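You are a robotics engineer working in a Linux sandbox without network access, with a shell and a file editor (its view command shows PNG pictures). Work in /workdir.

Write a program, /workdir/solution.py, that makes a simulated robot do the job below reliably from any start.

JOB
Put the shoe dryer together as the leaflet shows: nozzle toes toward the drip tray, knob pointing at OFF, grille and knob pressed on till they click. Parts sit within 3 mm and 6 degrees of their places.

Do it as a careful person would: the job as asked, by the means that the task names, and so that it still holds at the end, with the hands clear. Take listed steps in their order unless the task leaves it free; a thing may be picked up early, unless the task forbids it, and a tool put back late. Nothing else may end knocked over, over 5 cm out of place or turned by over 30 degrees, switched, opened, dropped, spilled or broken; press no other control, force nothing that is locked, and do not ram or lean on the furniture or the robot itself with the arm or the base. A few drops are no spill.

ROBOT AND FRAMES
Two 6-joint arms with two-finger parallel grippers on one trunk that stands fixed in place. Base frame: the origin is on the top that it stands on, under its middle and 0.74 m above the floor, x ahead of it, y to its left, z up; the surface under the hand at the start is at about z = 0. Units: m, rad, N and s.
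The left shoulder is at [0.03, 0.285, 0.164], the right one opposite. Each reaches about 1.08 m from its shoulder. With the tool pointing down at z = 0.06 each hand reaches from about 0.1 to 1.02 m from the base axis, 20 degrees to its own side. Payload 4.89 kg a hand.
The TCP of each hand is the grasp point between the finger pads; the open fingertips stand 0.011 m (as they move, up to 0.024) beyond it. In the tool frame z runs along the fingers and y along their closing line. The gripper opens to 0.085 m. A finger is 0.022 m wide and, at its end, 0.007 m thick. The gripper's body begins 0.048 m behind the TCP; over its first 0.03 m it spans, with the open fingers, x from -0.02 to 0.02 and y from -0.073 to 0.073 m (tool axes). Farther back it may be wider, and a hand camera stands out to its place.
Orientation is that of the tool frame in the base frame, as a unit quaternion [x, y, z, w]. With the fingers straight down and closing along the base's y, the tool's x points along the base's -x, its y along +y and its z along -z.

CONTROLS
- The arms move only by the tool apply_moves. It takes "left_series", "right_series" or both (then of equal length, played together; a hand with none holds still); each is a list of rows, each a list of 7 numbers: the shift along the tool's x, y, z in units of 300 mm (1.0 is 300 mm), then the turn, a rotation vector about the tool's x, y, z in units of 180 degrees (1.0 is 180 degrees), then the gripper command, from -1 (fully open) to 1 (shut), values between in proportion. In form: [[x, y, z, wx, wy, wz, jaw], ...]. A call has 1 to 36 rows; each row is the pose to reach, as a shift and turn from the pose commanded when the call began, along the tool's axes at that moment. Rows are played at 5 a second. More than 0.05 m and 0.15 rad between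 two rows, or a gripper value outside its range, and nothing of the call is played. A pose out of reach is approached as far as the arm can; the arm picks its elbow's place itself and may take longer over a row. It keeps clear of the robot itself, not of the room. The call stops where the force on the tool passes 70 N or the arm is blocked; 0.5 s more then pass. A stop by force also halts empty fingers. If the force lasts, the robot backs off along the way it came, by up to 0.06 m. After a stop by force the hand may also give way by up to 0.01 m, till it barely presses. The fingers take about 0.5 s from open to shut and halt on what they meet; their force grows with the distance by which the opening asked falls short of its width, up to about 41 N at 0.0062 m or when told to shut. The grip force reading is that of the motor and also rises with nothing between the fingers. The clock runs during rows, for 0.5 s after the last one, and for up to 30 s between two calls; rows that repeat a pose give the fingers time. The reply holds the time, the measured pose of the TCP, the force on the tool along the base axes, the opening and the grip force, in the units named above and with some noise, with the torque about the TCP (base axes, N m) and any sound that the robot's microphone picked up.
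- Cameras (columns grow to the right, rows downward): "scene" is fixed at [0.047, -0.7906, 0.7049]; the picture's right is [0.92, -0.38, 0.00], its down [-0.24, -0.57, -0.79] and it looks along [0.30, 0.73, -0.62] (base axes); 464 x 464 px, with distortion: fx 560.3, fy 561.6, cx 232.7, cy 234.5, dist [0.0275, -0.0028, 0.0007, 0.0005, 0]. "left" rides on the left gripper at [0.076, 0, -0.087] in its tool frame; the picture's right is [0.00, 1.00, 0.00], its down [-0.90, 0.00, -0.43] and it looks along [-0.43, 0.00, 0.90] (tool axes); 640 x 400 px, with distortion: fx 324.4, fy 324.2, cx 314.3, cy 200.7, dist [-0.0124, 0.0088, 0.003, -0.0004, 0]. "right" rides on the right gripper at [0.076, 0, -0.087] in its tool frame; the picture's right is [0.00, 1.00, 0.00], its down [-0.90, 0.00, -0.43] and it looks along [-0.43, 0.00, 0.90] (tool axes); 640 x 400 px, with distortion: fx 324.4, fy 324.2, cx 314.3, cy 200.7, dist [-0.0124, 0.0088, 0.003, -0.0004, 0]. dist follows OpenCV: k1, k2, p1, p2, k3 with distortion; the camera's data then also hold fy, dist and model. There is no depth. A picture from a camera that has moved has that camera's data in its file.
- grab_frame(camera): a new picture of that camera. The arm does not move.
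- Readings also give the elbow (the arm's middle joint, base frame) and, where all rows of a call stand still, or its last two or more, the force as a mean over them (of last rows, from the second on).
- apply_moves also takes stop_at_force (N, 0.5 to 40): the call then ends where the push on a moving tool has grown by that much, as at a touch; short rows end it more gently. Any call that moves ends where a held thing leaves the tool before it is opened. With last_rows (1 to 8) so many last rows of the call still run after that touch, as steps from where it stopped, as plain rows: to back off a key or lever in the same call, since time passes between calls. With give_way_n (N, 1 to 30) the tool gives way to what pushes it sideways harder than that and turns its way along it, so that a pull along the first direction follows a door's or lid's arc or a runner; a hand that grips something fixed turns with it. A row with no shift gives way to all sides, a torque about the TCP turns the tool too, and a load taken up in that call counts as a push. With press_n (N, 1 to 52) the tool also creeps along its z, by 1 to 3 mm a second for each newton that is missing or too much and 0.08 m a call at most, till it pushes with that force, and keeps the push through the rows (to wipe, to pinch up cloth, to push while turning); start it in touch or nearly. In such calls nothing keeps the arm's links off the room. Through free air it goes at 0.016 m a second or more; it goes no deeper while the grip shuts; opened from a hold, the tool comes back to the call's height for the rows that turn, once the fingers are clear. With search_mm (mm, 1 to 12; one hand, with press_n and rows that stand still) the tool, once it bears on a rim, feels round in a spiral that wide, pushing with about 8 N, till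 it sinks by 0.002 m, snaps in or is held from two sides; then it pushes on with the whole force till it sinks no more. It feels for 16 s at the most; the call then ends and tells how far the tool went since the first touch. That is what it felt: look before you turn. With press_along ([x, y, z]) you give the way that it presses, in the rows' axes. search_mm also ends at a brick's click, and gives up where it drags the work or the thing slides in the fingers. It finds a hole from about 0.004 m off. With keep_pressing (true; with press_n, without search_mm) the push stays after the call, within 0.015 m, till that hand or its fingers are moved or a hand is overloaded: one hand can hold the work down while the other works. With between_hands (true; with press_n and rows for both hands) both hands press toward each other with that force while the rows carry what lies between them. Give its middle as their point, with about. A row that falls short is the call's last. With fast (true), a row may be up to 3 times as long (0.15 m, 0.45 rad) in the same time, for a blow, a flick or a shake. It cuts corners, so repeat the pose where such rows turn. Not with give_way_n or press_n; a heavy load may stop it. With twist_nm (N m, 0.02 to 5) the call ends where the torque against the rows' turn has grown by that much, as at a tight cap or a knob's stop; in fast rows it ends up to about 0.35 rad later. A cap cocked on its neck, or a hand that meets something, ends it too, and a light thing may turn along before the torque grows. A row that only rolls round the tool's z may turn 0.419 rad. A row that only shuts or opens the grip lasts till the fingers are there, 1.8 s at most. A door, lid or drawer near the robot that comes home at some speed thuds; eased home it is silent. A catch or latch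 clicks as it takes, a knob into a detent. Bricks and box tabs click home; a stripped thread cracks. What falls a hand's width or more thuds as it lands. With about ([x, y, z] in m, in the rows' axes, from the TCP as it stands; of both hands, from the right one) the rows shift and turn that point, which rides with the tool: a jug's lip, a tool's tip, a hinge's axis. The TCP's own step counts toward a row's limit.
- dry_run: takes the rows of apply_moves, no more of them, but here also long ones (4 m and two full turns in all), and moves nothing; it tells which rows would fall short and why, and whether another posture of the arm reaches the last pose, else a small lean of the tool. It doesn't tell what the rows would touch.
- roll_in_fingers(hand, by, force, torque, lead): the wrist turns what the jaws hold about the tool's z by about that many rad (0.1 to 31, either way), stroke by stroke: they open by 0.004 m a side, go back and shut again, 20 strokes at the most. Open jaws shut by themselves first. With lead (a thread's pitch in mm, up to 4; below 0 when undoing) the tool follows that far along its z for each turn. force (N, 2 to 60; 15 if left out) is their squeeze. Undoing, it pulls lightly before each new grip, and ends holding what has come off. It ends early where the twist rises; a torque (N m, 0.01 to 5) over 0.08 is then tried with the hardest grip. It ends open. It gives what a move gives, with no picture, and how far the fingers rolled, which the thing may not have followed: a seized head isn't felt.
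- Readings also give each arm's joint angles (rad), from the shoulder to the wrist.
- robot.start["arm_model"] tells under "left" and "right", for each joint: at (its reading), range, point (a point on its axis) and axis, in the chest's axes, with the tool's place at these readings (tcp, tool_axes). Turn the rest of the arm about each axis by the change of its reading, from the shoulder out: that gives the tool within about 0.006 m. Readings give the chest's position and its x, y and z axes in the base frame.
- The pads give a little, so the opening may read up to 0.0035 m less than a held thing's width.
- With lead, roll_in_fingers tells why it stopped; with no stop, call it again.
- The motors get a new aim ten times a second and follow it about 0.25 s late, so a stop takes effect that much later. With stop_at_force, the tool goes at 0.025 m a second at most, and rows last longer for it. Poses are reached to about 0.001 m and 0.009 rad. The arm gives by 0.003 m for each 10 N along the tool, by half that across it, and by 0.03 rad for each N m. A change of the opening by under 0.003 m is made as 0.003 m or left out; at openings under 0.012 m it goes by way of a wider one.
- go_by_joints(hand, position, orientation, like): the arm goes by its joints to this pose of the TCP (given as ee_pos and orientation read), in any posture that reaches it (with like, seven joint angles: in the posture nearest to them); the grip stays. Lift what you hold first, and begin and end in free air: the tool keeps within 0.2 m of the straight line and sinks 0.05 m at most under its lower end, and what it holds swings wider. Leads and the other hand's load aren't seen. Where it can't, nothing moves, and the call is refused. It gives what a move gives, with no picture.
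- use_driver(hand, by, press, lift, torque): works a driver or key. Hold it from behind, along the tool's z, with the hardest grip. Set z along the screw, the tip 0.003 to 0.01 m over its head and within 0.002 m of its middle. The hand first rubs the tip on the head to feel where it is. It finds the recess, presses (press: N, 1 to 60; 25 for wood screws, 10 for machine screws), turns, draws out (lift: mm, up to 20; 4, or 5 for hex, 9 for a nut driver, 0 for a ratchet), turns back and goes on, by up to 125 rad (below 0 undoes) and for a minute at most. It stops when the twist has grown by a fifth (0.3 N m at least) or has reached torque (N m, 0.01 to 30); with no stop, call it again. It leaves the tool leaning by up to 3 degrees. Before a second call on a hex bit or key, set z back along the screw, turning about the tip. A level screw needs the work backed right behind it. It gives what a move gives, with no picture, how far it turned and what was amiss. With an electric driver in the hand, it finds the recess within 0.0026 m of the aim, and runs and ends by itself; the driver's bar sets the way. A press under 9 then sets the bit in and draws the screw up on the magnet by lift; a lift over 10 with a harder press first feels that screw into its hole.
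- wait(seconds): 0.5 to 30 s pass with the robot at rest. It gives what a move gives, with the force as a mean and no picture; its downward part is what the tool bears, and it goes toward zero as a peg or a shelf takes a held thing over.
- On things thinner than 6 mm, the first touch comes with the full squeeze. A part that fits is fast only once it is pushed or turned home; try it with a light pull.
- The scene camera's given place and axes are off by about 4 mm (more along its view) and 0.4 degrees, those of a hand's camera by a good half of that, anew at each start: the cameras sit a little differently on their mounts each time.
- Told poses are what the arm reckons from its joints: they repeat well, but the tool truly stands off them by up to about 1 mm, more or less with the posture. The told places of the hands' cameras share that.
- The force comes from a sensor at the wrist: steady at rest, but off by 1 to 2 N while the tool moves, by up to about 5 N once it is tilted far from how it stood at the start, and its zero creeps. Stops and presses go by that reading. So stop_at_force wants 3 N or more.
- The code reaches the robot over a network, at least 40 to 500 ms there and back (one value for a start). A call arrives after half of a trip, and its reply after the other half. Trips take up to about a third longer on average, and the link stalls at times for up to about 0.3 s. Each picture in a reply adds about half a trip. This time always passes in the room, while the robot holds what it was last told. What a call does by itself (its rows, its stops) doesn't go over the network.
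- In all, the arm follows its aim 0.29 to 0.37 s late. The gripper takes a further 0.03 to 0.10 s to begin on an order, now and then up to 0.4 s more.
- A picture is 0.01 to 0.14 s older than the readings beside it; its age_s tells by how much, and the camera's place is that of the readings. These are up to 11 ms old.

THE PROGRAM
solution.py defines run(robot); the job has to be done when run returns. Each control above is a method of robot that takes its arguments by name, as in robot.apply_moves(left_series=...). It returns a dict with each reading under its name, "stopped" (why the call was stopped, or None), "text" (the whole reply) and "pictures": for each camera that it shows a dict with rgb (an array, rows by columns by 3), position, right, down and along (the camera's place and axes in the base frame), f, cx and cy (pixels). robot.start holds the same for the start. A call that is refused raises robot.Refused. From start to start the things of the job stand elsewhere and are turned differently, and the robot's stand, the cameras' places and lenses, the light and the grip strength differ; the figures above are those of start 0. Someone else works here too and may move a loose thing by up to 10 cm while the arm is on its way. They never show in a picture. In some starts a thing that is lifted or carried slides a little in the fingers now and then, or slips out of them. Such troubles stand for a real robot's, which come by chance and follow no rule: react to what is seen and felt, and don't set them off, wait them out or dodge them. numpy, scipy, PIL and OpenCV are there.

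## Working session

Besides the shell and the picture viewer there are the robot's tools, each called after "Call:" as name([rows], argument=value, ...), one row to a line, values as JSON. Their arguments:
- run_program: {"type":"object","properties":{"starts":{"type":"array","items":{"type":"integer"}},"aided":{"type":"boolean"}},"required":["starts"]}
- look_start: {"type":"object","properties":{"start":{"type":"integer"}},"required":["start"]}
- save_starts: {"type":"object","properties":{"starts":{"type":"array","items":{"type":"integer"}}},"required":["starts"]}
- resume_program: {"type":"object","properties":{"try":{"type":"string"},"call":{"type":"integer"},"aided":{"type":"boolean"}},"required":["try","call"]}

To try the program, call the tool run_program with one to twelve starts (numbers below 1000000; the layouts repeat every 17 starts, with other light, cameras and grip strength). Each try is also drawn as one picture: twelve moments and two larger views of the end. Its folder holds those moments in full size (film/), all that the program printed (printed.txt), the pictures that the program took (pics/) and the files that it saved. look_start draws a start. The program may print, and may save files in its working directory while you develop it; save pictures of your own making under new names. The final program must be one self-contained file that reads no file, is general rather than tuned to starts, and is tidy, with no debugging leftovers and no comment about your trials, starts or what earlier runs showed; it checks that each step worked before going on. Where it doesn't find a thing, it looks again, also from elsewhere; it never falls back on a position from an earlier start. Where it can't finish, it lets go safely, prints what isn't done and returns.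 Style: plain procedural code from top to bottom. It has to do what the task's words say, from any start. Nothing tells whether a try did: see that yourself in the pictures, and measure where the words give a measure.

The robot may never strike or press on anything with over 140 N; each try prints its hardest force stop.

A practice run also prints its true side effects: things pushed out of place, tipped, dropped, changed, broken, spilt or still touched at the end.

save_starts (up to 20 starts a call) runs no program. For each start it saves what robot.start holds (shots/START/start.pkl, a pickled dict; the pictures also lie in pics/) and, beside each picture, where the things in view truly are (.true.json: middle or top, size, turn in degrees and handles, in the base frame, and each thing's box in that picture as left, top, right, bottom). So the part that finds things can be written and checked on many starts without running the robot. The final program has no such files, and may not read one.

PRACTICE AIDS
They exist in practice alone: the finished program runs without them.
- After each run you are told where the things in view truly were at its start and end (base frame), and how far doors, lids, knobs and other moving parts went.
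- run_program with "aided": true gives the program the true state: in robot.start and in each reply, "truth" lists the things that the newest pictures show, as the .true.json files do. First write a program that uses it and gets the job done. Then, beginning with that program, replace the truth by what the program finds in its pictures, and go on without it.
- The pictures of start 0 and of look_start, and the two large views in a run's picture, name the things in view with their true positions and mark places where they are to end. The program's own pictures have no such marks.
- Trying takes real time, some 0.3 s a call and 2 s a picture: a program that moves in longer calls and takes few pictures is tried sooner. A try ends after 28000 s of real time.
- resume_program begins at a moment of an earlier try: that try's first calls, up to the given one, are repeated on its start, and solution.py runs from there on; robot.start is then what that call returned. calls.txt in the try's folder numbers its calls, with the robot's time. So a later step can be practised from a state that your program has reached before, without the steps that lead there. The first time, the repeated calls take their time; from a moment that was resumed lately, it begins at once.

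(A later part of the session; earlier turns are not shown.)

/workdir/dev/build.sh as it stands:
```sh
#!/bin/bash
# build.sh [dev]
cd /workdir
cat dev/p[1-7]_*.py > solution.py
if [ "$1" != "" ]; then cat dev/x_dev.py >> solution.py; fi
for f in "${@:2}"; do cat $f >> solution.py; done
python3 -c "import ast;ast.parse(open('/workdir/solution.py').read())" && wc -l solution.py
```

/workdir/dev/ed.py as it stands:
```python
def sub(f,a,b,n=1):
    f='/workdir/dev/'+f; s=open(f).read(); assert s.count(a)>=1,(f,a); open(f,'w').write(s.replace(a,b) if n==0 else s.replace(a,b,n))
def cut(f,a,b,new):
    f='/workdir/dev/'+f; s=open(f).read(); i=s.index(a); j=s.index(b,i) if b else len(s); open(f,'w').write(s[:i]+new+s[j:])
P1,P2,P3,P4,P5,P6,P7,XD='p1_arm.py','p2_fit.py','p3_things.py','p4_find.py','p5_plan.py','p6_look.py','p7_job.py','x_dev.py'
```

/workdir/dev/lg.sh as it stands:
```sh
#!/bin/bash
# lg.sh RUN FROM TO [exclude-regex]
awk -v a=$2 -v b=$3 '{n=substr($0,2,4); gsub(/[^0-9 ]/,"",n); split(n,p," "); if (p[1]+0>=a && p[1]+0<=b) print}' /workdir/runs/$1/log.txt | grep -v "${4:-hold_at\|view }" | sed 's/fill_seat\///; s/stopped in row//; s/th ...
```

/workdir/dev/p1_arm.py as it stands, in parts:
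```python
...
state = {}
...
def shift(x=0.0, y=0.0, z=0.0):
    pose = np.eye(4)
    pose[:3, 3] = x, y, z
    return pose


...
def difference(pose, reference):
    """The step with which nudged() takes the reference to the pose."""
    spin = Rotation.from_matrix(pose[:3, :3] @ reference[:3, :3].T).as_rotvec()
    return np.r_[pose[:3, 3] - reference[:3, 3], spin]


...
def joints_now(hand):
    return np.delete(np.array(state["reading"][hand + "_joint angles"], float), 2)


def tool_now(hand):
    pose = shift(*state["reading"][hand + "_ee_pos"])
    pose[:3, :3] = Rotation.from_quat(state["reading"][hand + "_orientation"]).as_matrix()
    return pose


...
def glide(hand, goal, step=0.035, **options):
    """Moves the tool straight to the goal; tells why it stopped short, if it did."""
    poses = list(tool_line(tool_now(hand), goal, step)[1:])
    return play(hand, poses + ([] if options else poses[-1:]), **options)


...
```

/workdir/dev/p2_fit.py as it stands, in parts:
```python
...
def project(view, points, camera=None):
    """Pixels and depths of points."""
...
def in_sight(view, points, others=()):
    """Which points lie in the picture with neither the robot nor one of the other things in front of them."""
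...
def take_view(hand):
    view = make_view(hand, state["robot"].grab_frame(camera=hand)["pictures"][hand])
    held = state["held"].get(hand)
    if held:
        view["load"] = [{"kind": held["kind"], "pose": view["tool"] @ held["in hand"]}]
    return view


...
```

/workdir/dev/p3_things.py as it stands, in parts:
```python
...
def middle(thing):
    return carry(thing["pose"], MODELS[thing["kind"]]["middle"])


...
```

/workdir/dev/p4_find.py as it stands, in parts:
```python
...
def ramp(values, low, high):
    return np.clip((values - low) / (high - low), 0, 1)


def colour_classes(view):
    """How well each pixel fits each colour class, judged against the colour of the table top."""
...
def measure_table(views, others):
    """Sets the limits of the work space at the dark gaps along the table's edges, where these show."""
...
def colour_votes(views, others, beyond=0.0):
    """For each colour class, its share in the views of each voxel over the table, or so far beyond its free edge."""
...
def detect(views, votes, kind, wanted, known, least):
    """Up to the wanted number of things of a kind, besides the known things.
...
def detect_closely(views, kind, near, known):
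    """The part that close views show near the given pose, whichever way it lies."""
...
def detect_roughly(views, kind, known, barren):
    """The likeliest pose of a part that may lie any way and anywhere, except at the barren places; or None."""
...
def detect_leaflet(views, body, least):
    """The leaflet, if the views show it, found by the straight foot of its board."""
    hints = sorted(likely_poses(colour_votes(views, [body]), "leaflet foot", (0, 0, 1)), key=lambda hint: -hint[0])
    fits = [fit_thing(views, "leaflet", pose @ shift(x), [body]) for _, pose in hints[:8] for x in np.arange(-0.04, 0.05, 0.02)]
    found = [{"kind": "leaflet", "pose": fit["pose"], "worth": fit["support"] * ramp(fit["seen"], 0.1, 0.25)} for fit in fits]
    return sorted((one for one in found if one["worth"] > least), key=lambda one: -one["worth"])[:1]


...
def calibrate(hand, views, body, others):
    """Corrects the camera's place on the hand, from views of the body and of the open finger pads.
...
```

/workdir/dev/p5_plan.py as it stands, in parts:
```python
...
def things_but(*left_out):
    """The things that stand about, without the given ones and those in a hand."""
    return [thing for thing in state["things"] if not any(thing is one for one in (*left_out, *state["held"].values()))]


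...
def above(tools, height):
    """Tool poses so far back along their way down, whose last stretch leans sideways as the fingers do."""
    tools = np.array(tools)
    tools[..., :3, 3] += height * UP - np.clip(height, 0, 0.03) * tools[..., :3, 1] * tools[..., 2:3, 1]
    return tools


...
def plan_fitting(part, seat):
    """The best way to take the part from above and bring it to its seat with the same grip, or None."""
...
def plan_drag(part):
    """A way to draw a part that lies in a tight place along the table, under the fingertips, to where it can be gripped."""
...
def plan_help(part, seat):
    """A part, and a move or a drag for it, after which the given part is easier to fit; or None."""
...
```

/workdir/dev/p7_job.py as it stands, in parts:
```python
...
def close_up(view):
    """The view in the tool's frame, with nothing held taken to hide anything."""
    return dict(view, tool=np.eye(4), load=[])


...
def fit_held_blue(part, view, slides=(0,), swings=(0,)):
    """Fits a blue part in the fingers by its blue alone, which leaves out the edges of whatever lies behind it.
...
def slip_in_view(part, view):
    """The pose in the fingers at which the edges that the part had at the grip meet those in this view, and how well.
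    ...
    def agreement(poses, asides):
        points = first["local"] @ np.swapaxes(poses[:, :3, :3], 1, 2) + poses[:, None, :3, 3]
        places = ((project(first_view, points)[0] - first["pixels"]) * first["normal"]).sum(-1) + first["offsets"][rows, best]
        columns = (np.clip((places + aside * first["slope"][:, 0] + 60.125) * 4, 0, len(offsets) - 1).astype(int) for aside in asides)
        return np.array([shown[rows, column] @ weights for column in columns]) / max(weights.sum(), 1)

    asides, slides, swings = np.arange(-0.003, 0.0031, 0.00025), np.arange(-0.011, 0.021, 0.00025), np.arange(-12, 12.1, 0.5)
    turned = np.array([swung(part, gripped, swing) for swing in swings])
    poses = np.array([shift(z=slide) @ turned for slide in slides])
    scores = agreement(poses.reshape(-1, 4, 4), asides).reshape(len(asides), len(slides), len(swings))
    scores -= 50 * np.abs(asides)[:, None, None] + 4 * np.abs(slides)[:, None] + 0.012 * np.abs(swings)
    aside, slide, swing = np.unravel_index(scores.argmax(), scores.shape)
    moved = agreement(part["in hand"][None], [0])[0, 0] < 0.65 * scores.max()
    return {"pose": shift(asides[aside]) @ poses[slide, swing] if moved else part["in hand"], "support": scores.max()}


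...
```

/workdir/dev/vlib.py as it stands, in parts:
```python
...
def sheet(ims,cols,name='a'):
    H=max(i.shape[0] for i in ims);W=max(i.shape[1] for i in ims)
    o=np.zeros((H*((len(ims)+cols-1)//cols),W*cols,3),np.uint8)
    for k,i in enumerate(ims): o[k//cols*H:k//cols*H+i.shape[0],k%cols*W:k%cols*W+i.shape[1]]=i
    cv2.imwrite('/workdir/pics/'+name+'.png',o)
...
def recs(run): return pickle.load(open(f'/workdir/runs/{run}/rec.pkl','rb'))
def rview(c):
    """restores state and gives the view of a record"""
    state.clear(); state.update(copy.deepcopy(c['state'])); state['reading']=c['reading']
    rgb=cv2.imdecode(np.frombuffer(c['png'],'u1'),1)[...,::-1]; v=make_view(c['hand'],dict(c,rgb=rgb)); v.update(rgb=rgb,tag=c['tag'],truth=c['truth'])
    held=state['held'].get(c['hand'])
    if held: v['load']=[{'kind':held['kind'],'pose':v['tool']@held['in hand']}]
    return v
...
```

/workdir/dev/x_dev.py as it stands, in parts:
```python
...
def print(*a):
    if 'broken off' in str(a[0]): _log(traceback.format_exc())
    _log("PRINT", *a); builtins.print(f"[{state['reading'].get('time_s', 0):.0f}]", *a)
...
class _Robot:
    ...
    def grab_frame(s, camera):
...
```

View /workdir/runs/036_start124/film.png

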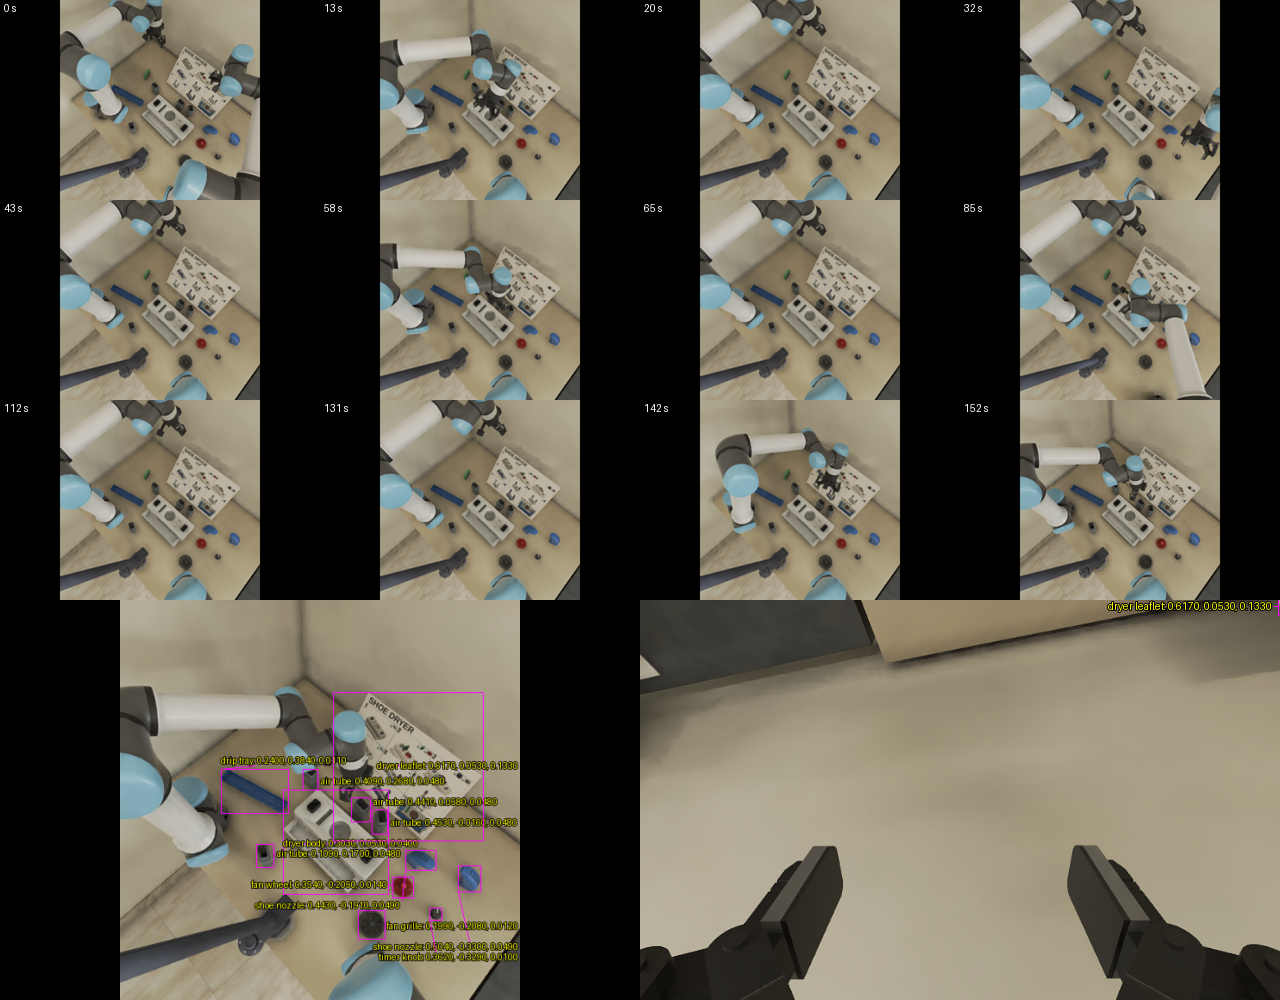

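```bash
cd /workdir; sed -n 1,97p dev/p4_find.py; sed -n 185,256p dev/p4_find.py; sed -n 280,292p dev/p4_find.py; grep -n '"image"\]\|"cover"\]\|"classes"\]\|colour_classes' dev/p*.py | cut -c1-150; sed -n '/^def recs/,$p' dev/vlib.py
```

```text
# ---------------------------------------------------------------- finding things

CELL = 0.005
LAYERS = np.array([0.003, 0.009, 0.018, 0.034, 0.052, 0.072, 0.09])
VOXELS = np.stack(np.meshgrid(LAYERS, np.arange(-0.08, 0.8, CELL), np.arange(-0.72, 0.72, CELL), indexing="ij"), -1)[..., [1, 2, 0]]
COLOURS = ("grey", "dark", "blue", "red", "green", "not table")
STANDING = (0.006, 0.006, 1e-6, 1e-6, 1e-6, 0.2)
LYING = (0.006, 0.006, 0.0003, 0.01, 0.01, 0.2)
FREE = (0.006, 0.006, 0.006, 0.25, 0.25, 0.25)


def ramp(values, low, high):
    return np.clip((values - low) / (high - low), 0, 1)


def colour_classes(view):
    """How well each pixel fits each colour class, judged against the colour of the table top."""
    if "classes" not in view:
        logs = np.log(view["image"] + 8)
        tints = logs @ np.array([[1 / 3, -1, -0.5], [1 / 3, 0, 1], [1 / 3, 1, -0.5]], np.float32)
        ground = VOXELS[0, 8:118:2, 49:249:2].reshape(-1, 3)
        ground = ground[in_sight(view, ground)]
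        if len(ground) > 200 or view["hand"] not in state["table tint"]:
            top = sample(tints, project(view, ground)[0][None])[0]
            top = top[np.abs(top[:, 2] - np.median(top[:, 2])) < 0.06]
            state["table tint"][view["hand"]] = np.median(top[top[:, 1] < np.percentile(top[:, 1], 20) + 0.06], 0)
        bright, blue, green = np.moveaxis(tints - state["table tint"][view["hand"]], -1, 0)
        plain = ramp(blue, 0.55, 0.45) * ramp(np.abs(green), 0.17, 0.11)
        grey = plain * np.maximum(ramp(blue, 0.06, 0.13), ramp(bright, -0.65, -0.95))
        dark = grey * ramp(bright, 0.05, -0.25)
        view["classes"] = np.stack([
            grey, dark, ramp(blue, 0.42, 0.58), ramp(green, -0.13, -0.22) * ramp(blue, 0.1, -0.1),
            np.maximum(ramp(green, 0.08, 0.2), 0.15 * dark), 1 - plain + grey], -1).astype(np.float16)
    return view["classes"]


def colours_at(views, points, others=()):
    """The mean fit to each colour class of the pixels on which the points show, and in how many views they show."""
    total, count = np.zeros((len(points), len(COLOURS)), np.float32), np.zeros(len(points), np.float32)
    for view in views:
        seen = np.flatnonzero(in_sight(view, points, others))
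        u, v = np.round(project(view, points[seen])[0]).astype(int).T
        total[seen] += colour_classes(view)[v, u]
        count[seen] += 1
    return total / (count[:, None] + 0.2), count


def measure_table(views, others):
    """Sets the limits of the work space at the dark gaps along the table's edges, where these show."""
    for name, way, first, margin in (("left wall", (0, 1), 0.48, 0.003), ("far wall", (1, 0), 0.6, 0.003),
                                     ("right edge", (0, -1), 0.42, 0.0)):
        across = np.arange(first, first + 0.3, 0.002)
        along = np.arange(-0.1, 0.68, 0.01) if way[1] else np.arange(-0.5, 0.55, 0.01)
        points = across[:, None, None] * np.r_[way, 0] + along[:, None] * np.abs(np.r_[way[::-1], 0])
        drops, seen = 0, 0
        for view in views:
            shown = in_sight(view, points.reshape(-1, 3), others).reshape(points.shape[:2])
            shown = shown[:-3] & shown[3:]
            light = np.log(sample(view["image"], project(view, points)[0]).mean(-1) + 8)
            drops, seen = drops + (shown * np.clip(light[:-3] - light[3:], -0.6, 0.6)).sum(1), seen + shown.sum(1)
        drops = drops / (seen + 15)
        if drops.max() > 0.15:
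            state[name] = across[np.argmax(drops > 0.75 * drops.max())] + 0.003 + margin


def colour_votes(views, others, beyond=0.0):
    """For each colour class, its share in the views of each voxel over the table, or so far beyond its free edge."""
    x, y = VOXELS[..., 0], VOXELS[..., 1]
    inside = (x < state["far wall"]) & (y < state["left wall"]) & (y > -state["right edge"] - beyond)
    votes = np.zeros(inside.shape + (len(COLOURS) + 1,), np.float32)
    colours, count = colours_at(views, VOXELS[inside], others)
    votes[inside] = np.c_[colours, 0.3 + 0.7 * (count > 0)]
    return {name: np.ascontiguousarray(votes[..., k]) for k, name in enumerate(COLOURS + ("seen",))}


def likely_poses(votes, kind, up):
    """(score, pose) wherever the thing's colour fills its shape and ends around it."""
    colour, period, _ = KINDS[kind]
    rest = resting(kind, up)
    size = np.linalg.norm(MODELS[kind]["half"])
    cells = np.arange(-int(size / CELL) - 4, int(size / CELL) + 5) * CELL
    points = np.stack(np.meshgrid(LAYERS, cells, cells, indexing="ij"), -1)[..., [1, 2, 0]]
    yaws = np.arange(0, (period if abs(up[2]) == 1 else 360) or 1, 6 if size > 0.1 else 15)
    scores = []
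    for yaw in yaws:
        distance = model_distance(kind, turn("z", yaw) @ rest, points)
        inside = distance < 0.001
        around = (distance > 0.005) & (distance < 0.017) & inside.any((1, 2))[:, None, None]
        around = np.float32(0.6 * around / around.sum())
        pairs = [*zip(votes[colour], np.float32(inside / inside.sum()) - around), (votes["seen"][0], around.sum(0))]
        scores.append(sum(cv2.filter2D(layer, -1, kernel, borderType=cv2.BORDER_CONSTANT)
                          for layer, kernel in pairs if kernel.any()) - 0.6)
    scores = np.array(scores)
    peaks = (scores == maximum_filter(scores, (3, 7, 7), mode="wrap")) & (scores > 0.15)
    return [(scores[k, i, j], shift(*VOXELS[0, i, j, :2]) @ turn("z", yaws[k]) @ rest) for k, i, j in np.argwhere(peaks)]

def discounted(view, kind, known):
    """The view, with little weight left to the pixels that owe the colour of this kind to one of the known things."""
    colour, classes = KINDS[kind][0], colour_classes(view).copy()
    mask = np.zeros(classes.shape[:2], np.uint8)
    for thing in known:
        model = MODELS[thing["kind"]]
        alike = KINDS[thing["kind"]][0] in (colour, "not table")
        for patch in model["rings"] if alike else model["dark patches"] if kind == "filter" or colour == "dark" else ():
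            pixels, depths = project(view, carry(thing["pose"], patch))
            if depths.min() > 0.02:
                cv2.fillConvexPoly(mask, cv2.convexHull(np.round(pixels).astype(np.int32)), 1)
    classes[cv2.dilate(mask, np.ones((7, 7), np.uint8)) > 0] *= 0.3
    return dict(view, classes=classes)


def tumbled_hints(views, kind, spots, others):
    """Poses in any attitude in which the thing's colour fills its shape and ends around it, climbed to from the spots."""
    model = MODELS[kind]
    cloud = chance.uniform(-1, 1, (4000, 3)) * (model["half"] + 0.013)
    distance = model_distance(kind, shift(*-model["middle"]), cloud)
    probes = np.r_[cloud[distance < 0.001][:60], cloud[(distance > 0.004) & (distance < 0.013)][:90]]

    def score(turns, places):
        points = probes @ np.swapaxes(turns, 1, 2) + places[:, None]
        colours = colours_at(views, points.reshape(-1, 3), others)[0][:, COLOURS.index(KINDS[kind][0])].reshape(len(places), -1)
        return (colours * (points[..., 2] > -0.002))[:, :60].mean(1) - 0.7 * colours[:, 60:].mean(1)

    places = spots[chance.integers(len(spots), size=1500)]
    turns = Rotation.from_quat(chance.normal(size=(len(places), 4))).as_matrix()
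    scores = score(turns, places)
    for count, step, rounds in ((360, 1.0, 6), (150, 0.6, 14), (60, 0.3, 25), (24, 0, 0)):
        chosen = []
        for k in np.argsort(-scores):
            gaps = np.linalg.norm(places[chosen] - places[k], axis=1)
            along, aside = turns[chosen, :, 2] @ turns[k, :, 2], turns[chosen, :, 0] @ turns[k, :, 0]
            alike = (gaps < 0.01) & (along > 0.94) & ((np.abs(aside) > 0.9) | (KINDS[kind][1] == 0))
            if len(chosen) < count and (gaps < 0.035).sum() < count / 2 and not alike.any():
                chosen.append(k)
        turns, places, scores = turns[chosen], places[chosen], scores[chosen]
        for _ in range(rounds):
            jog = step * chance.normal(size=(len(places), 6)) * chance.choice([0.4, 1.0], (len(places), 1))
            new_turns = Rotation.from_rotvec(0.3 * jog[:, 3:]).as_matrix() @ turns
            new_places = places + np.einsum("nij,nj->ni", turns, jog[:, :3] * (0.005 + 0.2 * model["half"]))
            new_scores = score(new_turns, new_places)
            better = new_scores > scores
            turns[better], places[better], scores[better] = new_turns[better], new_places[better], new_scores[better]
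    poses = np.tile(np.eye(4), (len(places), 1, 1))
    poses[:, :3, :3], poses[:, :3, 3] = turns, places - turns @ model["middle"]
    return poses[scores > 0.1]


def fit_tumbled(views, kind, starts, others, patience):
    """The best fit in any attitude: from the starts, then from the better fits turned over, laid to rest or jogged."""
    centre, ups = shift(*MODELS[kind]["middle"]), KINDS[kind][2]
    fits = [fit_thing(views, kind, start, others, (12, 6, 3), FREE) for start in starts]
    for attempt in range(patience):
        fits.sort(key=lambda fit: -fit["evidence"] if fit["worth"] > 0.7 else -fit["worth"])
        if attempt > 60 and fits[0]["worth"] > 0.82:
            break
        pose = fits[int(chance.exponential(2 + attempt / 40)) % len(fits)]["pose"] @ centre
        jog = chance.normal(size=6) * [0.004, 0.004, 0.009, 0.06, 0.06, 0.06]
        if attempt % 3 == 0:
            pose = pose @ turn("xy"[attempt % 2], chance.choice([0, 45, -45, 90, -90, 180, 180])) @ turn("z", 45 * chance.integers(8))
        elif attempt % 3 == 1:
            up = ups[chance.integers(len(ups)) if attempt % 2 else 0]
            pose[:3, :3] = (turn("z", chance.uniform(0, 360)) @ resting(kind, up))[:3, :3]
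        else:
            jog[3:] *= 5
        fits.append(fit_thing(views, kind, nudged(pose, jog) @ inverse(centre), others, (20, 12, 6, 3), FREE))
    return fits[0]


def detect_roughly(views, kind, known, barren):
    """The likeliest pose of a part that may lie any way and anywhere, except at the barren places; or None."""
    views = [discounted(view, kind, known) for view in views]
    votes = colour_votes(views, known, 0.06)[KINDS[kind][0]]
    blobs = gaussian_filter(votes, (0.6, 1.6, 1.6)) - 0.7 * gaussian_filter(votes, (0, 6, 6))
    for place in barren:
        blobs[np.linalg.norm(VOXELS[..., :2] - place[:2], axis=-1) < 0.04] = 0
    hints = tumbled_hints(views, kind, VOXELS.reshape(-1, 3)[np.argsort(-blobs.ravel())[:1500]], known)
    hints = [pose for pose in hints if all(np.linalg.norm(carry(pose, MODELS[kind]["middle"]) - place) > 0.03 for place in barren)]
    fit = hints and fit_tumbled(views, kind, hints, known, 150)
    return fit["pose"] if fit and fit["worth"] > 0.45 else None


dev/p2_fit.py:124:    rows, columns = view["cover"].shape
dev/p2_fit.py:127:    clear &= depth < view["cover"][np.clip(v, 0, rows - 1), np.clip(u, 0, columns - 1)]
dev/p2_fit.py:166:    view["image"] = cv2.GaussianBlur(np.asarray(picture["rgb"], np.float32), (0, 0), 0.6)
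dev/p2_fit.py:167:    cover = np.full(view["image"].shape[:2], np.inf, np.float32)
dev/p2_fit.py:182:    view["cover"] = cover
dev/p2_fit.py:216:    colours = sum(sample(view["image"], line + k * tangent[:, None]) for k in (-1.2, 0, 1.2)) / 3
dev/p4_find.py:17:def colour_classes(view):
dev/p4_find.py:20:        logs = np.log(view["image"] + 8)
dev/p4_find.py:32:        view["classes"] = np.stack([
dev/p4_find.py:35:    return view["classes"]
dev/p4_find.py:44:        total[seen] += colour_classes(view)[v, u]
dev/p4_find.py:60:            light = np.log(sample(view["image"], project(view, points)[0]).mean(-1) + 8)
dev/p4_find.py:107:            values = np.log(sample(view["image"], project(view, points)[0]).mean(-1) + 8).mean(1)
dev/p4_find.py:187:    colour, classes = KINDS[kind][0], colour_classes(view).copy()
dev/p4_find.py:309:    still = dict(views[0], image=np.median([view["image"] for view in views], 0))
dev/p7_job.py:75:    is_tray, (red, _, blue) = part["kind"] == "tray", np.moveaxis(view["image"], -1, 0)
dev/p7_job.py:192:    first, now = (edge_profiles(dict(first_view, image=one["image"]), MODELS[part["kind"]], gripped, (), span)
def recs(run): return pickle.load(open(f'/workdir/runs/{run}/rec.pkl','rb'))
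def rview(c):
    """restores state and gives the view of a record"""
    state.clear(); state.update(copy.deepcopy(c['state'])); state['reading']=c['reading']
    rgb=cv2.imdecode(np.frombuffer(c['png'],'u1'),1)[...,::-1]; v=make_view(c['hand'],dict(c,rgb=rgb)); v.update(rgb=rgb,tag=c['tag'],truth=c['truth'])
    held=state['held'].get(c['hand'])
    if held: v['load']=[{'kind':held['kind'],'pose':v['tool']@held['in hand']}]
    return v
def overlay(view,kind,pose,size=400,others=()):
    f=edge_profiles(view,MODELS[kind],pose,others,3)
    if f is None: return np.zeros((size,size,3),'u1')
    f['good']=((np.abs(f['offsets'])<1.3)&(f['merit']>.25)).any(1); return draw(view,f,size=size)
def full(v,items,k=1.3):
    """items: (kind,pose,others)"""
    im=(255*(v['rgb'][...,::-1]/255.)**.75).astype('u1').copy(); im=cv2.resize(im,None,fx=k,fy=k,interpolation=cv2.INTER_CUBIC)
    for kind,pose,others in items:
        f=edge_profiles(v,MODELS[kind],pose,others,3)
        if f:
            good=((np.abs(f['offsets'])<1.3)&(f['merit']>.25)).any(1)
            for p,g in zip(f['pixels'],good): cv2.circle(im,tuple(map(int,np.round(((p+.5)*k-.5)*16))),14,(0,255,0) if g else (0,0,255),-1,cv2.LINE_AA,4)
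    return im
```

```bash
cd /workdir; export OMP_NUM_THREADS=1 OPENBLAS_NUM_THREADS=1; cat > dev/t_mem.py <<'E'
exec(open('/workdir/dev/vlib.py').read())
import tracemalloc,copy,resource,json
def rss(): return resource.getrusage(resource.RUSAGE_SELF).ru_maxrss//1024
print('base rss',rss())
R=recs('034_start107'); n=next(i for i,c in enumerate(R) if 'come_over' in c['tag']); R=R[:n+1]
V=[rview(c) for c in R[:n]]; rview(R[n]); del R
print(n,'views rss',rss())
def peak(name,f):
    tracemalloc.start(); t=time.process_time(); o=f(); p=tracemalloc.get_traced_memory()[1]>>20; tracemalloc.stop(); print(f'{name}: peak {p} MB, cpu {time.process_time()-t:.1f}, rss {rss()}'); return o
peak('classes',lambda:[colour_classes(v) for v in V])
peak('measure_table',lambda:measure_table(V,things_but()))
vo=peak('votes',lambda:colour_votes(V,things_but())); print('  sum',sum(float(x.sum()) for x in vo.values()))
peak('detect body',lambda:detect(V[:12],colour_votes(V[:12],[]),'body',1,[],.4))
peak('leaflet',lambda:detect_leaflet(V[:12],state['body'],.4))
peak('calibrate',lambda:calibrate('left',[v for v in V if v['hand']=='left'],state['body']['pose'],things_but(state['body'])))
t=min((t for t in state['things'] if t['kind']=='tube'),key=lambda t:np.linalg.norm(t['pose'][:2,3]-[.441,.058]))
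W=[v for v in V[::-1] if in_sight(v,middle(t)[None],things_but(t)).any()][:3]
o=peak('closely',lambda:detect_closely(W,'tube',t['pose'],things_but(t))); print('  ',o['pose'][:3,3].round(4),o['worth'])
o=peak('roughly',lambda:detect_roughly(V,'tube',things_but(t),[])); print('  ',o[:3,3].round(4))
seat=state['body']['pose']@shift(.12,0,.06)
peak('plan_fitting',lambda:plan_fitting(t,seat)); peak('plan_help',lambda:plan_help(t,seat)); peak('plan_drag',lambda:plan_drag(t))
g=[t for t in state['things'] if t['kind']=='grille'][0]; peak('plan_help grille',lambda:plan_help(g,state['body']['pose']@shift(0,0,.054)))
R=recs('034_start107')
for k in('tube','filter','grille','wheel'):
    i=next(i for i,c in enumerate(R) if 'sight' in c['tag'] and c['state']['held'][c['hand']]['kind']==k); j=max(j for j in range(i) if 'note_grip' in R[j]['tag'])
    f=close_up(rview(R[j])); v=rview(R[i]); p=state['held'][R[i]['hand']]; p['as gripped']=p['as gripped'][0],f
    o=peak('slip '+k,lambda:slip_in_view(p,close_up(v))); print('  ',round(o['support'],5))
E
python3 dev/t_mem.py
```

```text
base rss 99
22 views rss 221
classes: peak 83 MB, cpu 0.2, rss 291
measure_table: peak 2 MB, cpu 0.1, rss 291
votes: peak 133 MB, cpu 1.0, rss 402
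  sum 315517.63537597656
detect body: peak 51 MB, cpu 2.0, rss 402
leaflet: peak 118 MB, cpu 2.2, rss 408
calibrate: peak 71 MB, cpu 0.7, rss 408
closely: peak 522 MB, cpu 8.2, rss 815
   [ 0.441   0.0582 -0.    ] 0.9214743589743589
roughly: peak 199 MB, cpu 24.8, rss 815
   [ 4.41e-01  5.81e-02 -3.00e-04]
plan_fitting: peak 0 MB, cpu 0.2, rss 815
plan_help: peak 10 MB, cpu 2.2, rss 815
plan_drag: peak 15 MB, cpu 1.7, rss 815
plan_help grille: peak 33 MB, cpu 3.4, rss 815
slip tube: peak 191 MB, cpu 0.5, rss 815
   0.84644
slip filter: peak 118 MB, cpu 0.3, rss 815
   0.88169
slip grille: peak 200 MB, cpu 0.5, rss 815
   0.655
slip wheel: peak 125 MB, cpu 0.3, rss 815
   0.85386
```

```bash
cd /workdir; export OMP_NUM_THREADS=1 OPENBLAS_NUM_THREADS=1; cat > dev/e.py <<'E'
exec(open('/workdir/dev/ed.py').read())
sub(P4,'''    for view in views:
        seen = np.flatnonzero(in_sight(view, points, others))
        u, v = np.round(project(view, points[seen])[0]).astype(int).T
        total[seen] += colour_classes(view)[v, u]
        count[seen] += 1
    return total / (count[:, None] + 0.2), count''','''    for view in views:
        for first in range(0, len(points), BATCH):
            seen = first + np.flatnonzero(in_sight(view, points[first:first + BATCH], others))
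            u, v = np.round(project(view, points[seen])[0]).astype(int).T
            total[seen] += colour_classes(view)[v, u]
            count[seen] += 1
    return total / (255 * (count[:, None] + 0.2)), count''')
sub(P4,'CELL = 0.005\n','CELL = 0.005\nBATCH = 10000\n')
sub(P4,'"""How well each pixel fits each colour class, judged','"""How well (0 to 255) each pixel fits each colour class, judged')
sub(P4,'''        view["classes"] = np.stack([
            grey, dark, ramp(blue, 0.42, 0.58), ramp(green, -0.13, -0.22) * ramp(blue, 0.1, -0.1),
            np.maximum(ramp(green, 0.08, 0.2), 0.15 * dark), 1 - plain + grey], -1).astype(np.float16)
''','''        fits = [grey, dark, ramp(blue, 0.42, 0.58), ramp(green, -0.13, -0.22) * ramp(blue, 0.1, -0.1),
                np.maximum(ramp(green, 0.08, 0.2), 0.15 * dark), 1 - plain + grey]
        view["classes"] = np.stack([np.round(255 * fit).astype(np.uint8) for fit in fits], -1)
''')
sub(P4,'''    classes[cv2.dilate(mask, np.ones((7, 7), np.uint8)) > 0] *= 0.3
''','''    mask = cv2.dilate(mask, np.ones((7, 7), np.uint8)) > 0
    classes[mask] = np.round(0.3 * classes[mask])
''')
sub(P2,'    view["cover"] = cover\n','    view["cover"] = cover.astype(np.float16)\n')
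sub(P7,'''    scores = agreement(poses.reshape(-1, 4, 4), asides).reshape(len(asides), len(slides), len(swings))
''','''    scores = np.stack([agreement(row, asides) for row in poses], 1)
''')
E
python3 dev/e.py; sed -n '/^def fit_pads/,/^def calibrate/p' dev/p4_find.py; python3 dev/t_mem.py
```

```text
def fit_pads(views):
    """A view of the open fingers against a blurred background, and the pads' pose as it shows them."""
    still = dict(views[0], image=np.median([view["image"] for view in views], 0))
    starts = [still["tool"] @ shift(x, y, z) @ PAD_FRAME for x in (-0.003, 0, 0.003) for y in (-0.003, 0, 0.003)
              for z in (-0.003, 0, 0.003)]
    fits = [fit_model([still], PADS, start, [0.003] * 3 + [0.006] * 3, None, (8, 4, 3)) for start in starts]
    return still, max(fits, key=lambda fit: fit["support"])["pose"]


def calibrate(hand, views, body, others):
base rss 98
22 views rss 211
classes: peak 49 MB, cpu 0.1, rss 245
measure_table: peak 2 MB, cpu 0.1, rss 245
votes: peak 45 MB, cpu 1.4, rss 284
  sum 315515.6229248047
detect body: peak 45 MB, cpu 2.0, rss 296
leaflet: peak 45 MB, cpu 2.1, rss 297
calibrate: peak 71 MB, cpu 0.6, rss 318
closely: peak 38 MB, cpu 7.2, rss 318
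   [ 0.441   0.0582 -0.    ] 0.9214743589743589
roughly: peak 105 MB, cpu 26.1, rss 346
   [ 4.41e-01  5.81e-02 -3.00e-04]
plan_fitting: peak 0 MB, cpu 0.2, rss 346
plan_help: peak 10 MB, cpu 1.9, rss 346
plan_drag: peak 15 MB, cpu 1.5, rss 346
plan_help grille: peak 33 MB, cpu 3.1, rss 350
slip tube: peak 5 MB, cpu 0.5, rss 350
   0.84644
slip filter: peak 4 MB, cpu 0.3, rss 350
   0.88169
slip grille: peak 5 MB, cpu 0.5, rss 350
   0.655
slip wheel: peak 4 MB, cpu 0.3, rss 350
   0.85386
```

```bash
cd /workdir; python3 - <<'E'
exec(open('/workdir/dev/ed.py').read())
sub(P4,'np.median([view["image"] for view in views], 0))','np.median([view["image"] for view in views], 0, overwrite_input=True))')
E
W=200 bash dev/lg.sh 034_start100 337 352 "hold_at" | tail -n +3; echo; grep -n "SEAT 4" -A 20 runs/036_start134/log.txt | head -22 | grep -i "take tray\|grip\|held\|follow" | cut -c1-220; echo; grep -h "DRY" runs/03[46]_*/log.txt | cut -c14-330 | head -4;  grep -h "DRY" runs/03[46]_*/log.txt | wc -l; grep -h "PRINT no way" runs/03[46]_*/log.txt | wc -l
```

```text
[337 872.1] at seat grille 3 True sup 0.97 seen 1.00 worth 0.97 [-0.0,-0.0,54.2] yaw 150.0 tilt 0.2 
[337 872.1] SEAT 4 tray
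[337 872.1] take tray [188.3,335.7,-0.0] yaw 98.6 tilt 0.0 right tilt 0 width 0.003 open 0.027 score 0.0338 goal [242.5,-14.4,14.0] yaw 88.7 tilt 0.0
[338 874.5] r take/come_over/set_jaws 2 [-6.0,-18.0,702.2] F [1.54,-0.17,0.37] T [0.0,0.13,0.13] w 0.0258 
[339 878.3] l go_over/go/follow 13 [439.5,-39.6,652.4] F [0.3,0.9,0.9] T [0.01,0.1,-0.11] w 0.0296 
[340 883.1] r go_over/go/follow 18 [175.7,282.9,157.2] F [1.3,-0.4,0.2] T [0.06,0.19,0.0] w 0.0258 
[342 883.1] view 87 right take/come_over age 0.097
[343 885.9] r take/come_over/glide 2 [175.9,283.0,143.0] F [1.2,-0.1,0.5] T [0.01,0.18,0.0] w 0.0258 
[344 891.3] r take 21 {'saf': 6} [175.0,283.4,41.6] F [1.3,-0.7,0.2] T [0.11,0.19,0.0] w 0.0258 
[345 893.1] r take/glide 3 {'saf': 6} [176.2,283.2,37.2] F [1.2,-0.2,1.0] T [0.02,0.17,-0.01] w 0.0258 
[346 894.9] r take/set_jaws 2 [176.1,283.1,37.2] F [1.17,-0.28,0.9] T [0.07,0.16,0.01] w 0.0027 
[347 894.9] view 88 right take/note_grip age 0.105
[347 894.9] grip [2.12,0.0,0.0] [0.0,0.0,0.0] sup 0.97 seen 0.31 [190.1,333.7,-0.0] yaw 97.9 tilt 0.0 
[348 897.4] r take 3 {'saf': 12} [175.9,283.1,49.5] F [1.4,-0.9,-0.2] T [0.09,0.22,-0.01] w 0.0027 
[349 899.8] r take/glide 6 [175.6,283.4,156.7] F [1.4,-0.1,-0.2] T [-0.02,0.22,-0.02] w 0.0027 
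[350 903.2] r go_over/go/follow 11 [219.2,-61.7,158.9] F [1.3,0.4,0.0] T [-0.07,0.22,-0.02] w 0.0027 
[352 903.2] view 89 right insert/sight age 0.106
[352 903.2] ! measure_held the tray has swung in the fingers
[352 903.2] ! fill_seat the tray has swung in the fingers
[352 903.2] PRINT the tray has swung in the fingers
[352 903.2] RECOVER

354-[230  546.9]  take tray [188.6, 335.8, -0.0] yaw -81.2 tilt 0.0 right tilt 0 width 0.003 open 0.027 score 0.0320 goal [163.8, 23.8, 14.0] yaw 92.6 tilt 0.0
356-[232  553.6]      l go_over/go/follow 16  [575.1, 124.2, 650.9] F [1.6, 1.0, -0.8] T [-0.08, 0.1, -0.13] w 0.0304  
357-[233  559.5]      r go_over/go/follow 24  [217.3, 289.8, 157.6] F [-0.4, -0.2, 0.4] T [0.01, -0.07, 0.02] w 0.0257  
363-[240  570.9]      view 61 right fill_seat/take/note_grip age 0.032
364-[240  570.9]   grip [0.4, 0.0, 0.0] [0.0, 0.0, 0.0] sup 0.98 seen 0.31 [189.3, 334.0, -0.0] yaw -81.2 tilt 0.0 
367-[243  583.0]      r go_over/go/follow 31  [139.3, 73.3, 156.9] F [-0.3, -0.2, -0.1] T [0.02, -0.03, 0.01] w 0.0027  
369-[245  583.0]  ! measure_held the tray has swung in the fingers

     DRY left hand would fall short: row 8 (row 8: the arm would meet the robot's body; short by 0.016 m and 0.0 rad; no clear posture reaches the last pose from here; it does with the tool turned by [-0.07, 0.244, 0.0] rad about the base axes)
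     DRY left hand would fall short: row 8 (row 8: the arm would meet the robot's body; short by 0.014 m and 0.0 rad; no clear posture reaches the last pose from here; it does with the tool turned by [-0.262, 0.0, 0.0] rad about the base axes)
     DRY left hand would fall short: row 5, 6, 7, 8 (row 5: the arm would meet the other arm; short by 0.008 m and 0.0 rad; no clear posture reaches the last pose from here; it does with the tool turned by [-0.506, 0.122, 0.0] rad about the base axes)
     DRY left hand would fall short: row 8 (row 8: the arm would meet the robot's body; short by 0.016 m and 0.0 rad; no clear posture reaches the last pose from here; it does with the tool turned by [-0.506, -0.157, 0.0] rad about the base axes)
17
17
```

```bash
cd /workdir; export OMP_NUM_THREADS=1 OPENBLAS_NUM_THREADS=1; cat > dev/e.py <<'E'
exec(open('/workdir/dev/vlib.py').read())
import copy
ims=[]
for run,a,b in(('034_start100',88,89),('036_start134',61,62)):
    R=recs(run); v0=rview(R[a]); v=rview(R[b]); p=state['held']['right']; g=p['in hand']
    f=fit_held_blue(p,close_up(v),(0,),(0,8,-8,16,-16,24,-24)); d=difference(f['pose'],g); print(run,(d[:3]*1000).round(1),np.degrees(d[3:]).round(1),f['support'])
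    ims+=[cv2.resize(x['rgb'][...,::-1],(560,350)) for x in(v0,v)]
    print(joints_now('left').round(2))
    print([(t['kind'],t['pose'][:2,3].round(3).tolist()) for t in state['things'] if t['kind']=='tube'])
sheet(ims,2)
E
python3 dev/e.py; W=170 bash dev/lg.sh 036_start134 241 243
```

```text
034_start100 [ 3.  -0.1  8.5] [ 0.   9.7 -0.1] 0.9615384615384616
[ 0.66 -0.04  1.19  1.95  1.58  0.  ]
[('tube', [0.477, 0.077]), ('tube', [0.363, 0.302]), ('tube', [0.323, 0.407]), ('tube', [0.469, -0.038])]
036_start134 [ 2.8 -0.2  7.4] [-0.   8.1 -0.2] 0.9090909090909091
[ 0.29 -0.05  1.21  1.95  1.56  0.  ]
[('tube', [0.477, 0.078]), ('tube', [0.364, 0.302]), ('tube', [0.323, 0.407]), ('tube', [0.469, -0.038])]
[241 573.3] r take 3 {'saf': 12} [218.3,288.8,48.8] F [-0.5,-0.3,-0.7] T [0.01,-0.07,-0.01] w 0.0027 
[242 575.6] r take/glide 6 [217.7,287.4,157.3] F [-0.3,-0.3,-0.7] T [0.0,-0.07,-0.01] w 0.0032 
[243 583.0] r go_over/go/follow 31 [139.3,73.3,156.9] F [-0.3,-0.2,-0.1] T [0.02,-0.03,0.01] w 0.0027 
```

View /workdir/pics/a.png

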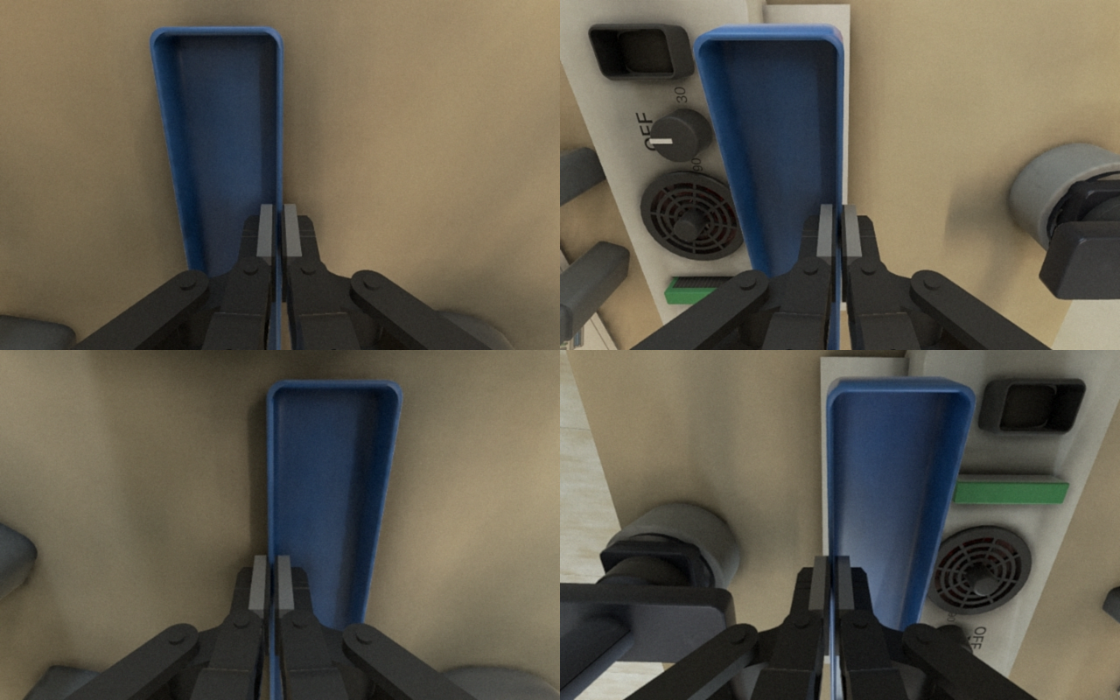

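```bash
cd /workdir; cat dev/mk_resume.py; echo ----; grep -l "tray has swung" runs/0[23]*/printed.txt | tr '\n' ' '; ls -d runs/0[23]*start{15,49,66,83} 2>/dev/null | tr '\n' ' '
```

```text
import sys,pickle,base64,zlib
run,call=sys.argv[1],int(sys.argv[2])
R=pickle.load(open(f'/workdir/runs/{run}/rec.pkl','rb'))
c=[c for c in R if c['call']==call][0]
extra=sys.argv[3] if len(sys.argv)>3 else ''
blob=base64.b64encode(zlib.compress(pickle.dumps(c['state']))).decode()
open('/workdir/dev/x_resume.py','w').write(f'''
import base64, zlib
def explore():
    keep = dict(robot=state['robot'], reading=state['reading'])
    state.clear(); state.update(pickle.loads(zlib.decompress(base64.b64decode({blob!r}))), **keep)
    _N[0] = {call}
    {extra or 'pass'}
''')
----
runs/034_start100/printed.txt runs/035_start117/printed.txt runs/036_start134/printed.txt runs/021_start66 runs/026_start83 
```

```bash
cd /workdir; grep -h "take tray" runs/021_start66/log.txt runs/026_start83/log.txt | cut -c1-170; python3 dev/mk_resume.py 036_start134 240; cat > dev/x_exp.py <<'E'

def assemble():
    hand='right'; p=state['held'][hand]; g=p['in hand']; start=tool_now(hand)
    for h in [0.004,0.012]+list(np.arange(0.024,0.121,0.012)):
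        s=glide(hand,above(start,h),0.004); v=take_view(hand)
        f=fit_held_blue(p,close_up(v),(0,),(0,8,-8,16,-16)); d=difference(f['pose'],g); r=state['reading']
        builtins.print(round(h,3),(d[:3]*1000).round(1),np.degrees(d[4]).round(1),r['right_ft_force'],r['right_ft_torque'],r['right_grip_width'],s)
        if 0.07<h<0.08: cv2.imwrite('scene.png',np.asarray(state['robot'].r.grab_frame(camera='scene')['pictures']['scene']['rgb'])[...,::-1])
def leave(): pass
E
bash dev/build.sh dev dev/x_resume.py dev/x_exp.py
```

```text
[158  279.8]  take tray [189.1, 335.9, 20.9] yaw -81.5 tilt 1.2 right tilt -30 width 0.045 open 0.069 score 0.0170 goal [540.0, 411.0, 20.8] yaw -150.0 tilt 0.0
[178  324.3]  take tray [536.1, 408.7, 21.1] yaw -149.7 tilt 0.1 right tilt 15 width 0.045 open 0.069 score 0.0209 goal [540.0, -489.0, 20.8] yaw -30.0 tilt 0.0
[201  391.6]  take tray [539.2, -487.8, 20.9] yaw -29.3 tilt 0.1 right tilt 0 width 0.045 open 0.069 score 0.0204 goal [420.0, -549.0, 20.8] yaw -0.0 tilt 0.0
[220  429.3]  take tray [419.0, -549.5, 20.9] yaw 0.3 tilt 0.2 right tilt 0 width 0.045 open 0.069 score 0.0179 goal [540.0, -549.0, 20.8] yaw 180.0 tilt 0.0
[239  474.1]  take tray [542.7, -547.3, 20.6] yaw -179.6 tilt 0.8 right tilt 15 width 0.045 open 0.069 score 0.0207 goal [420.0, -549.0, 20.8] yaw 180.0 tilt 0.0
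[258  511.8]  take tray [420.2, -548.4, 20.8] yaw 180.0 tilt 0.0 right tilt 15 width 0.045 open 0.069 score 0.0178 goal [540.0, -549.0, 20.8] yaw 180.0 tilt 0.0
[277  548.4]  take tray [540.0, -548.8, 20.7] yaw -179.9 tilt 0.7 right tilt 15 width 0.045 open 0.069 score 0.0206 goal [420.0, -549.0, 20.8] yaw 180.0 tilt 0.0
[296  586.0]  take tray [420.0, -549.0, 20.8] yaw 180.0 tilt 0.0 right tilt 15 width 0.045 open 0.069 score 0.0178 goal [540.0, -549.0, 20.8] yaw 180.0 tilt 0.0
[315  622.9]  take tray [541.0, -549.1, 20.7] yaw -179.6 tilt 0.4 right tilt 15 width 0.045 open 0.069 score 0.0205 goal [420.0, -549.0, 20.8] yaw 180.0 tilt 0.0
[334  660.1]  take tray [419.2, -548.8, 20.8] yaw 179.9 tilt 0.6 right tilt 15 width 0.045 open 0.069 score 0.0179 goal [540.0, -549.0, 20.8] yaw 180.0 tilt 0.0
[353  695.6]  take tray [539.8, -548.2, 20.8] yaw 179.7 tilt 0.8 right tilt 15 width 0.045 open 0.069 score 0.0205 goal [420.0, -549.0, 20.8] yaw 180.0 tilt 0.0
[372  732.6]  take tray [419.5, -548.6, 20.8] yaw 180.0 tilt 0.0 right tilt 15 width 0.045 open 0.069 score 0.0178 goal [540.0, -549.0, 20.8] yaw 180.0 tilt 0.0
[391  768.7]  take tray [539.5, -549.0, 20.6] yaw -179.9 tilt 0.9 right tilt 15 width 0.045 open 0.069 score 0.0207 goal [420.0, -549.0, 20.8] yaw 180.0 tilt 0.0
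[410  806.0]  take tray [420.1, -549.1, 20.8] yaw 180.0 tilt 0.0 right tilt 15 width 0.045 open 0.069 score 0.0178 goal [540.0, -549.0, 20.8] yaw -0.0 tilt 0.0
[429  852.4]  take tray [541.3, -548.4, 20.9] yaw 0.2 tilt 0.1 right tilt 0 width 0.045 open 0.069 score 0.0205 goal [420.0, -549.0, 20.8] yaw 180.0 tilt 0.0
[455  914.3]  take tray [542.6, -548.7, 21.9] yaw -179.7 tilt 11.0 right tilt 15 width 0.045 open 0.069 score 0.0202 goal [420.0, -549.0, 20.8] yaw -0.0 tilt 0.0
[482  978.4]  take tray [470.4, -540.4, 0.0] yaw -33.3 tilt 0.0 right tilt 0 width 0.003 open 0.027 score 0.0348 goal [241.5, -14.9, 14.0] yaw 88.8 tilt 0.0
[196  445.2]  take tray [189.2, 335.4, -0.0] yaw 98.6 tilt 0.0 right tilt 0 width 0.003 open 0.027 score 0.0338 goal [242.7, -15.2, 14.0] yaw 88.8 tilt 0.0
2490 solution.py
```

Call:
resume_program(try="036_start134", call=240)

```text
start 134: the program ran to its end; ended at 601 s after 23 calls; force stops 0; side effects: sd tray is still touched; picture: runs/037_start134/film.png
truly, at the start (base frame, m): dryer body middle [0.301, -0.016, 0.04], turned -91.0 degrees; charcoal filter middle [0.399, 0.199, 0.027], turned 17.0 degrees; drip tray middle [0.189, 0.334, 0.011], turned 99.0 degrees; air tube middle [0.469, -0.038, 0.048], turned -82.0 degrees; air tube middle [0.363, 0.302, 0.048], turned 60.0 degrees; air tube middle [0.477, 0.077, 0.048], turned -24.0 degrees; air tube middle [0.322, 0.407, 0.048], turned -97.0 degrees; shoe nozzle middle [0.49, -0.257, 0.049], turned -180.0 degrees; shoe nozzle middle [0.37, -0.335, 0.049], turned -81.0 degrees; fan grille middle [0.147, -0.305, 0.012], turned 17.0 degrees; timer knob middle [0.311, -0.41, 0.01], turned 50.0 degrees; dryer leaflet middle [0.618, 0.023, 0.133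], turned -89.0 degrees
truly, at the end (base frame, m): dryer body middle [0.223, 0.026, 0.04], turned -87.0 degrees; fan wheel middle [0.253, 0.027, 0.036], turned 50.0 degrees; drip tray middle [0.193, 0.329, 0.112], turned 97.0 degrees; air tube middle [0.469, -0.038, 0.048], turned -82.0 degrees; air tube middle [0.363, 0.302, 0.048], turned 60.0 degrees; air tube middle [0.477, 0.077, 0.048], turned -24.0 degrees; air tube middle [0.322, 0.407, 0.048], turned -97.0 degrees; shoe nozzle middle [0.49, -0.257, 0.049], turned -180.0 degrees; shoe nozzle middle [0.37, -0.335, 0.049], turned -81.0 degrees; fan grille middle [0.253, 0.027, 0.066], turned 82.0 degrees; timer knob middle [0.246, -0.043, 0.07], turned -87.0 degrees
0.004 [ 0.4 -0.3 -1.2] -0.4 [-0.4, -0.1, -0.8] [-0.03, -0.08, 0.0] 0.0027 None
0.012 [ 0.4 -0.2 -1.1] -0.5 [-0.4, -0.3, -0.9] [0.01, -0.09, 0.0] 0.0027 None
0.024 [ 0.9 -0.2  3.2] 1.2 [-0.3, 1.9, -4.8] [-0.43, -0.29, -0.13] 0.0032 None
0.036 [1.2 0.1 7.8] 4.7 [4.2, 0.9, -2.8] [-0.36, -0.28, -0.7] 0.0036 None
0.048 [ 2.6  0.1 12.8] 10.9 [5.0, 1.5, -2.8] [-0.27, -0.34, -0.83] 0.0044 None
0.06 [ 5.2  0.1 15.2] 14.4 [4.8, 1.9, -3.3] [-0.31, -0.41, -0.83] 0.0044 None
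0.072 [ 6.6  0.1 17.4] 17.1 [5.0, 1.9, -3.0] [-0.32, -0.46, -0.85] 0.0044 None
0.084 [ 8.5  0.2 19.9] 19.6 [5.5, 1.0, -3.5] [-0.24, -0.43, -0.83] 0.0044 None
0.096 [ 9.6  0.2 21.8] 21.2 [4.3, 1.2, -3.5] [-0.37, -0.53, -0.71] 0.0044 None
0.108 [10.3  0.  22. ] 22.2 [4.6, 0.3, -2.8] [-0.27, -0.41, -0.67] 0.0044 None
0.12 [10.2  0.  21.9] 22.0 [3.9, 0.6, -2.9] [-0.23, -0.45, -0.64] 0.0044 None
[600] Not done: tray, tube, tube, tube, tube, nozzle, nozzle
pecks {} views 11 calls 262 real 32 cpu 1
```

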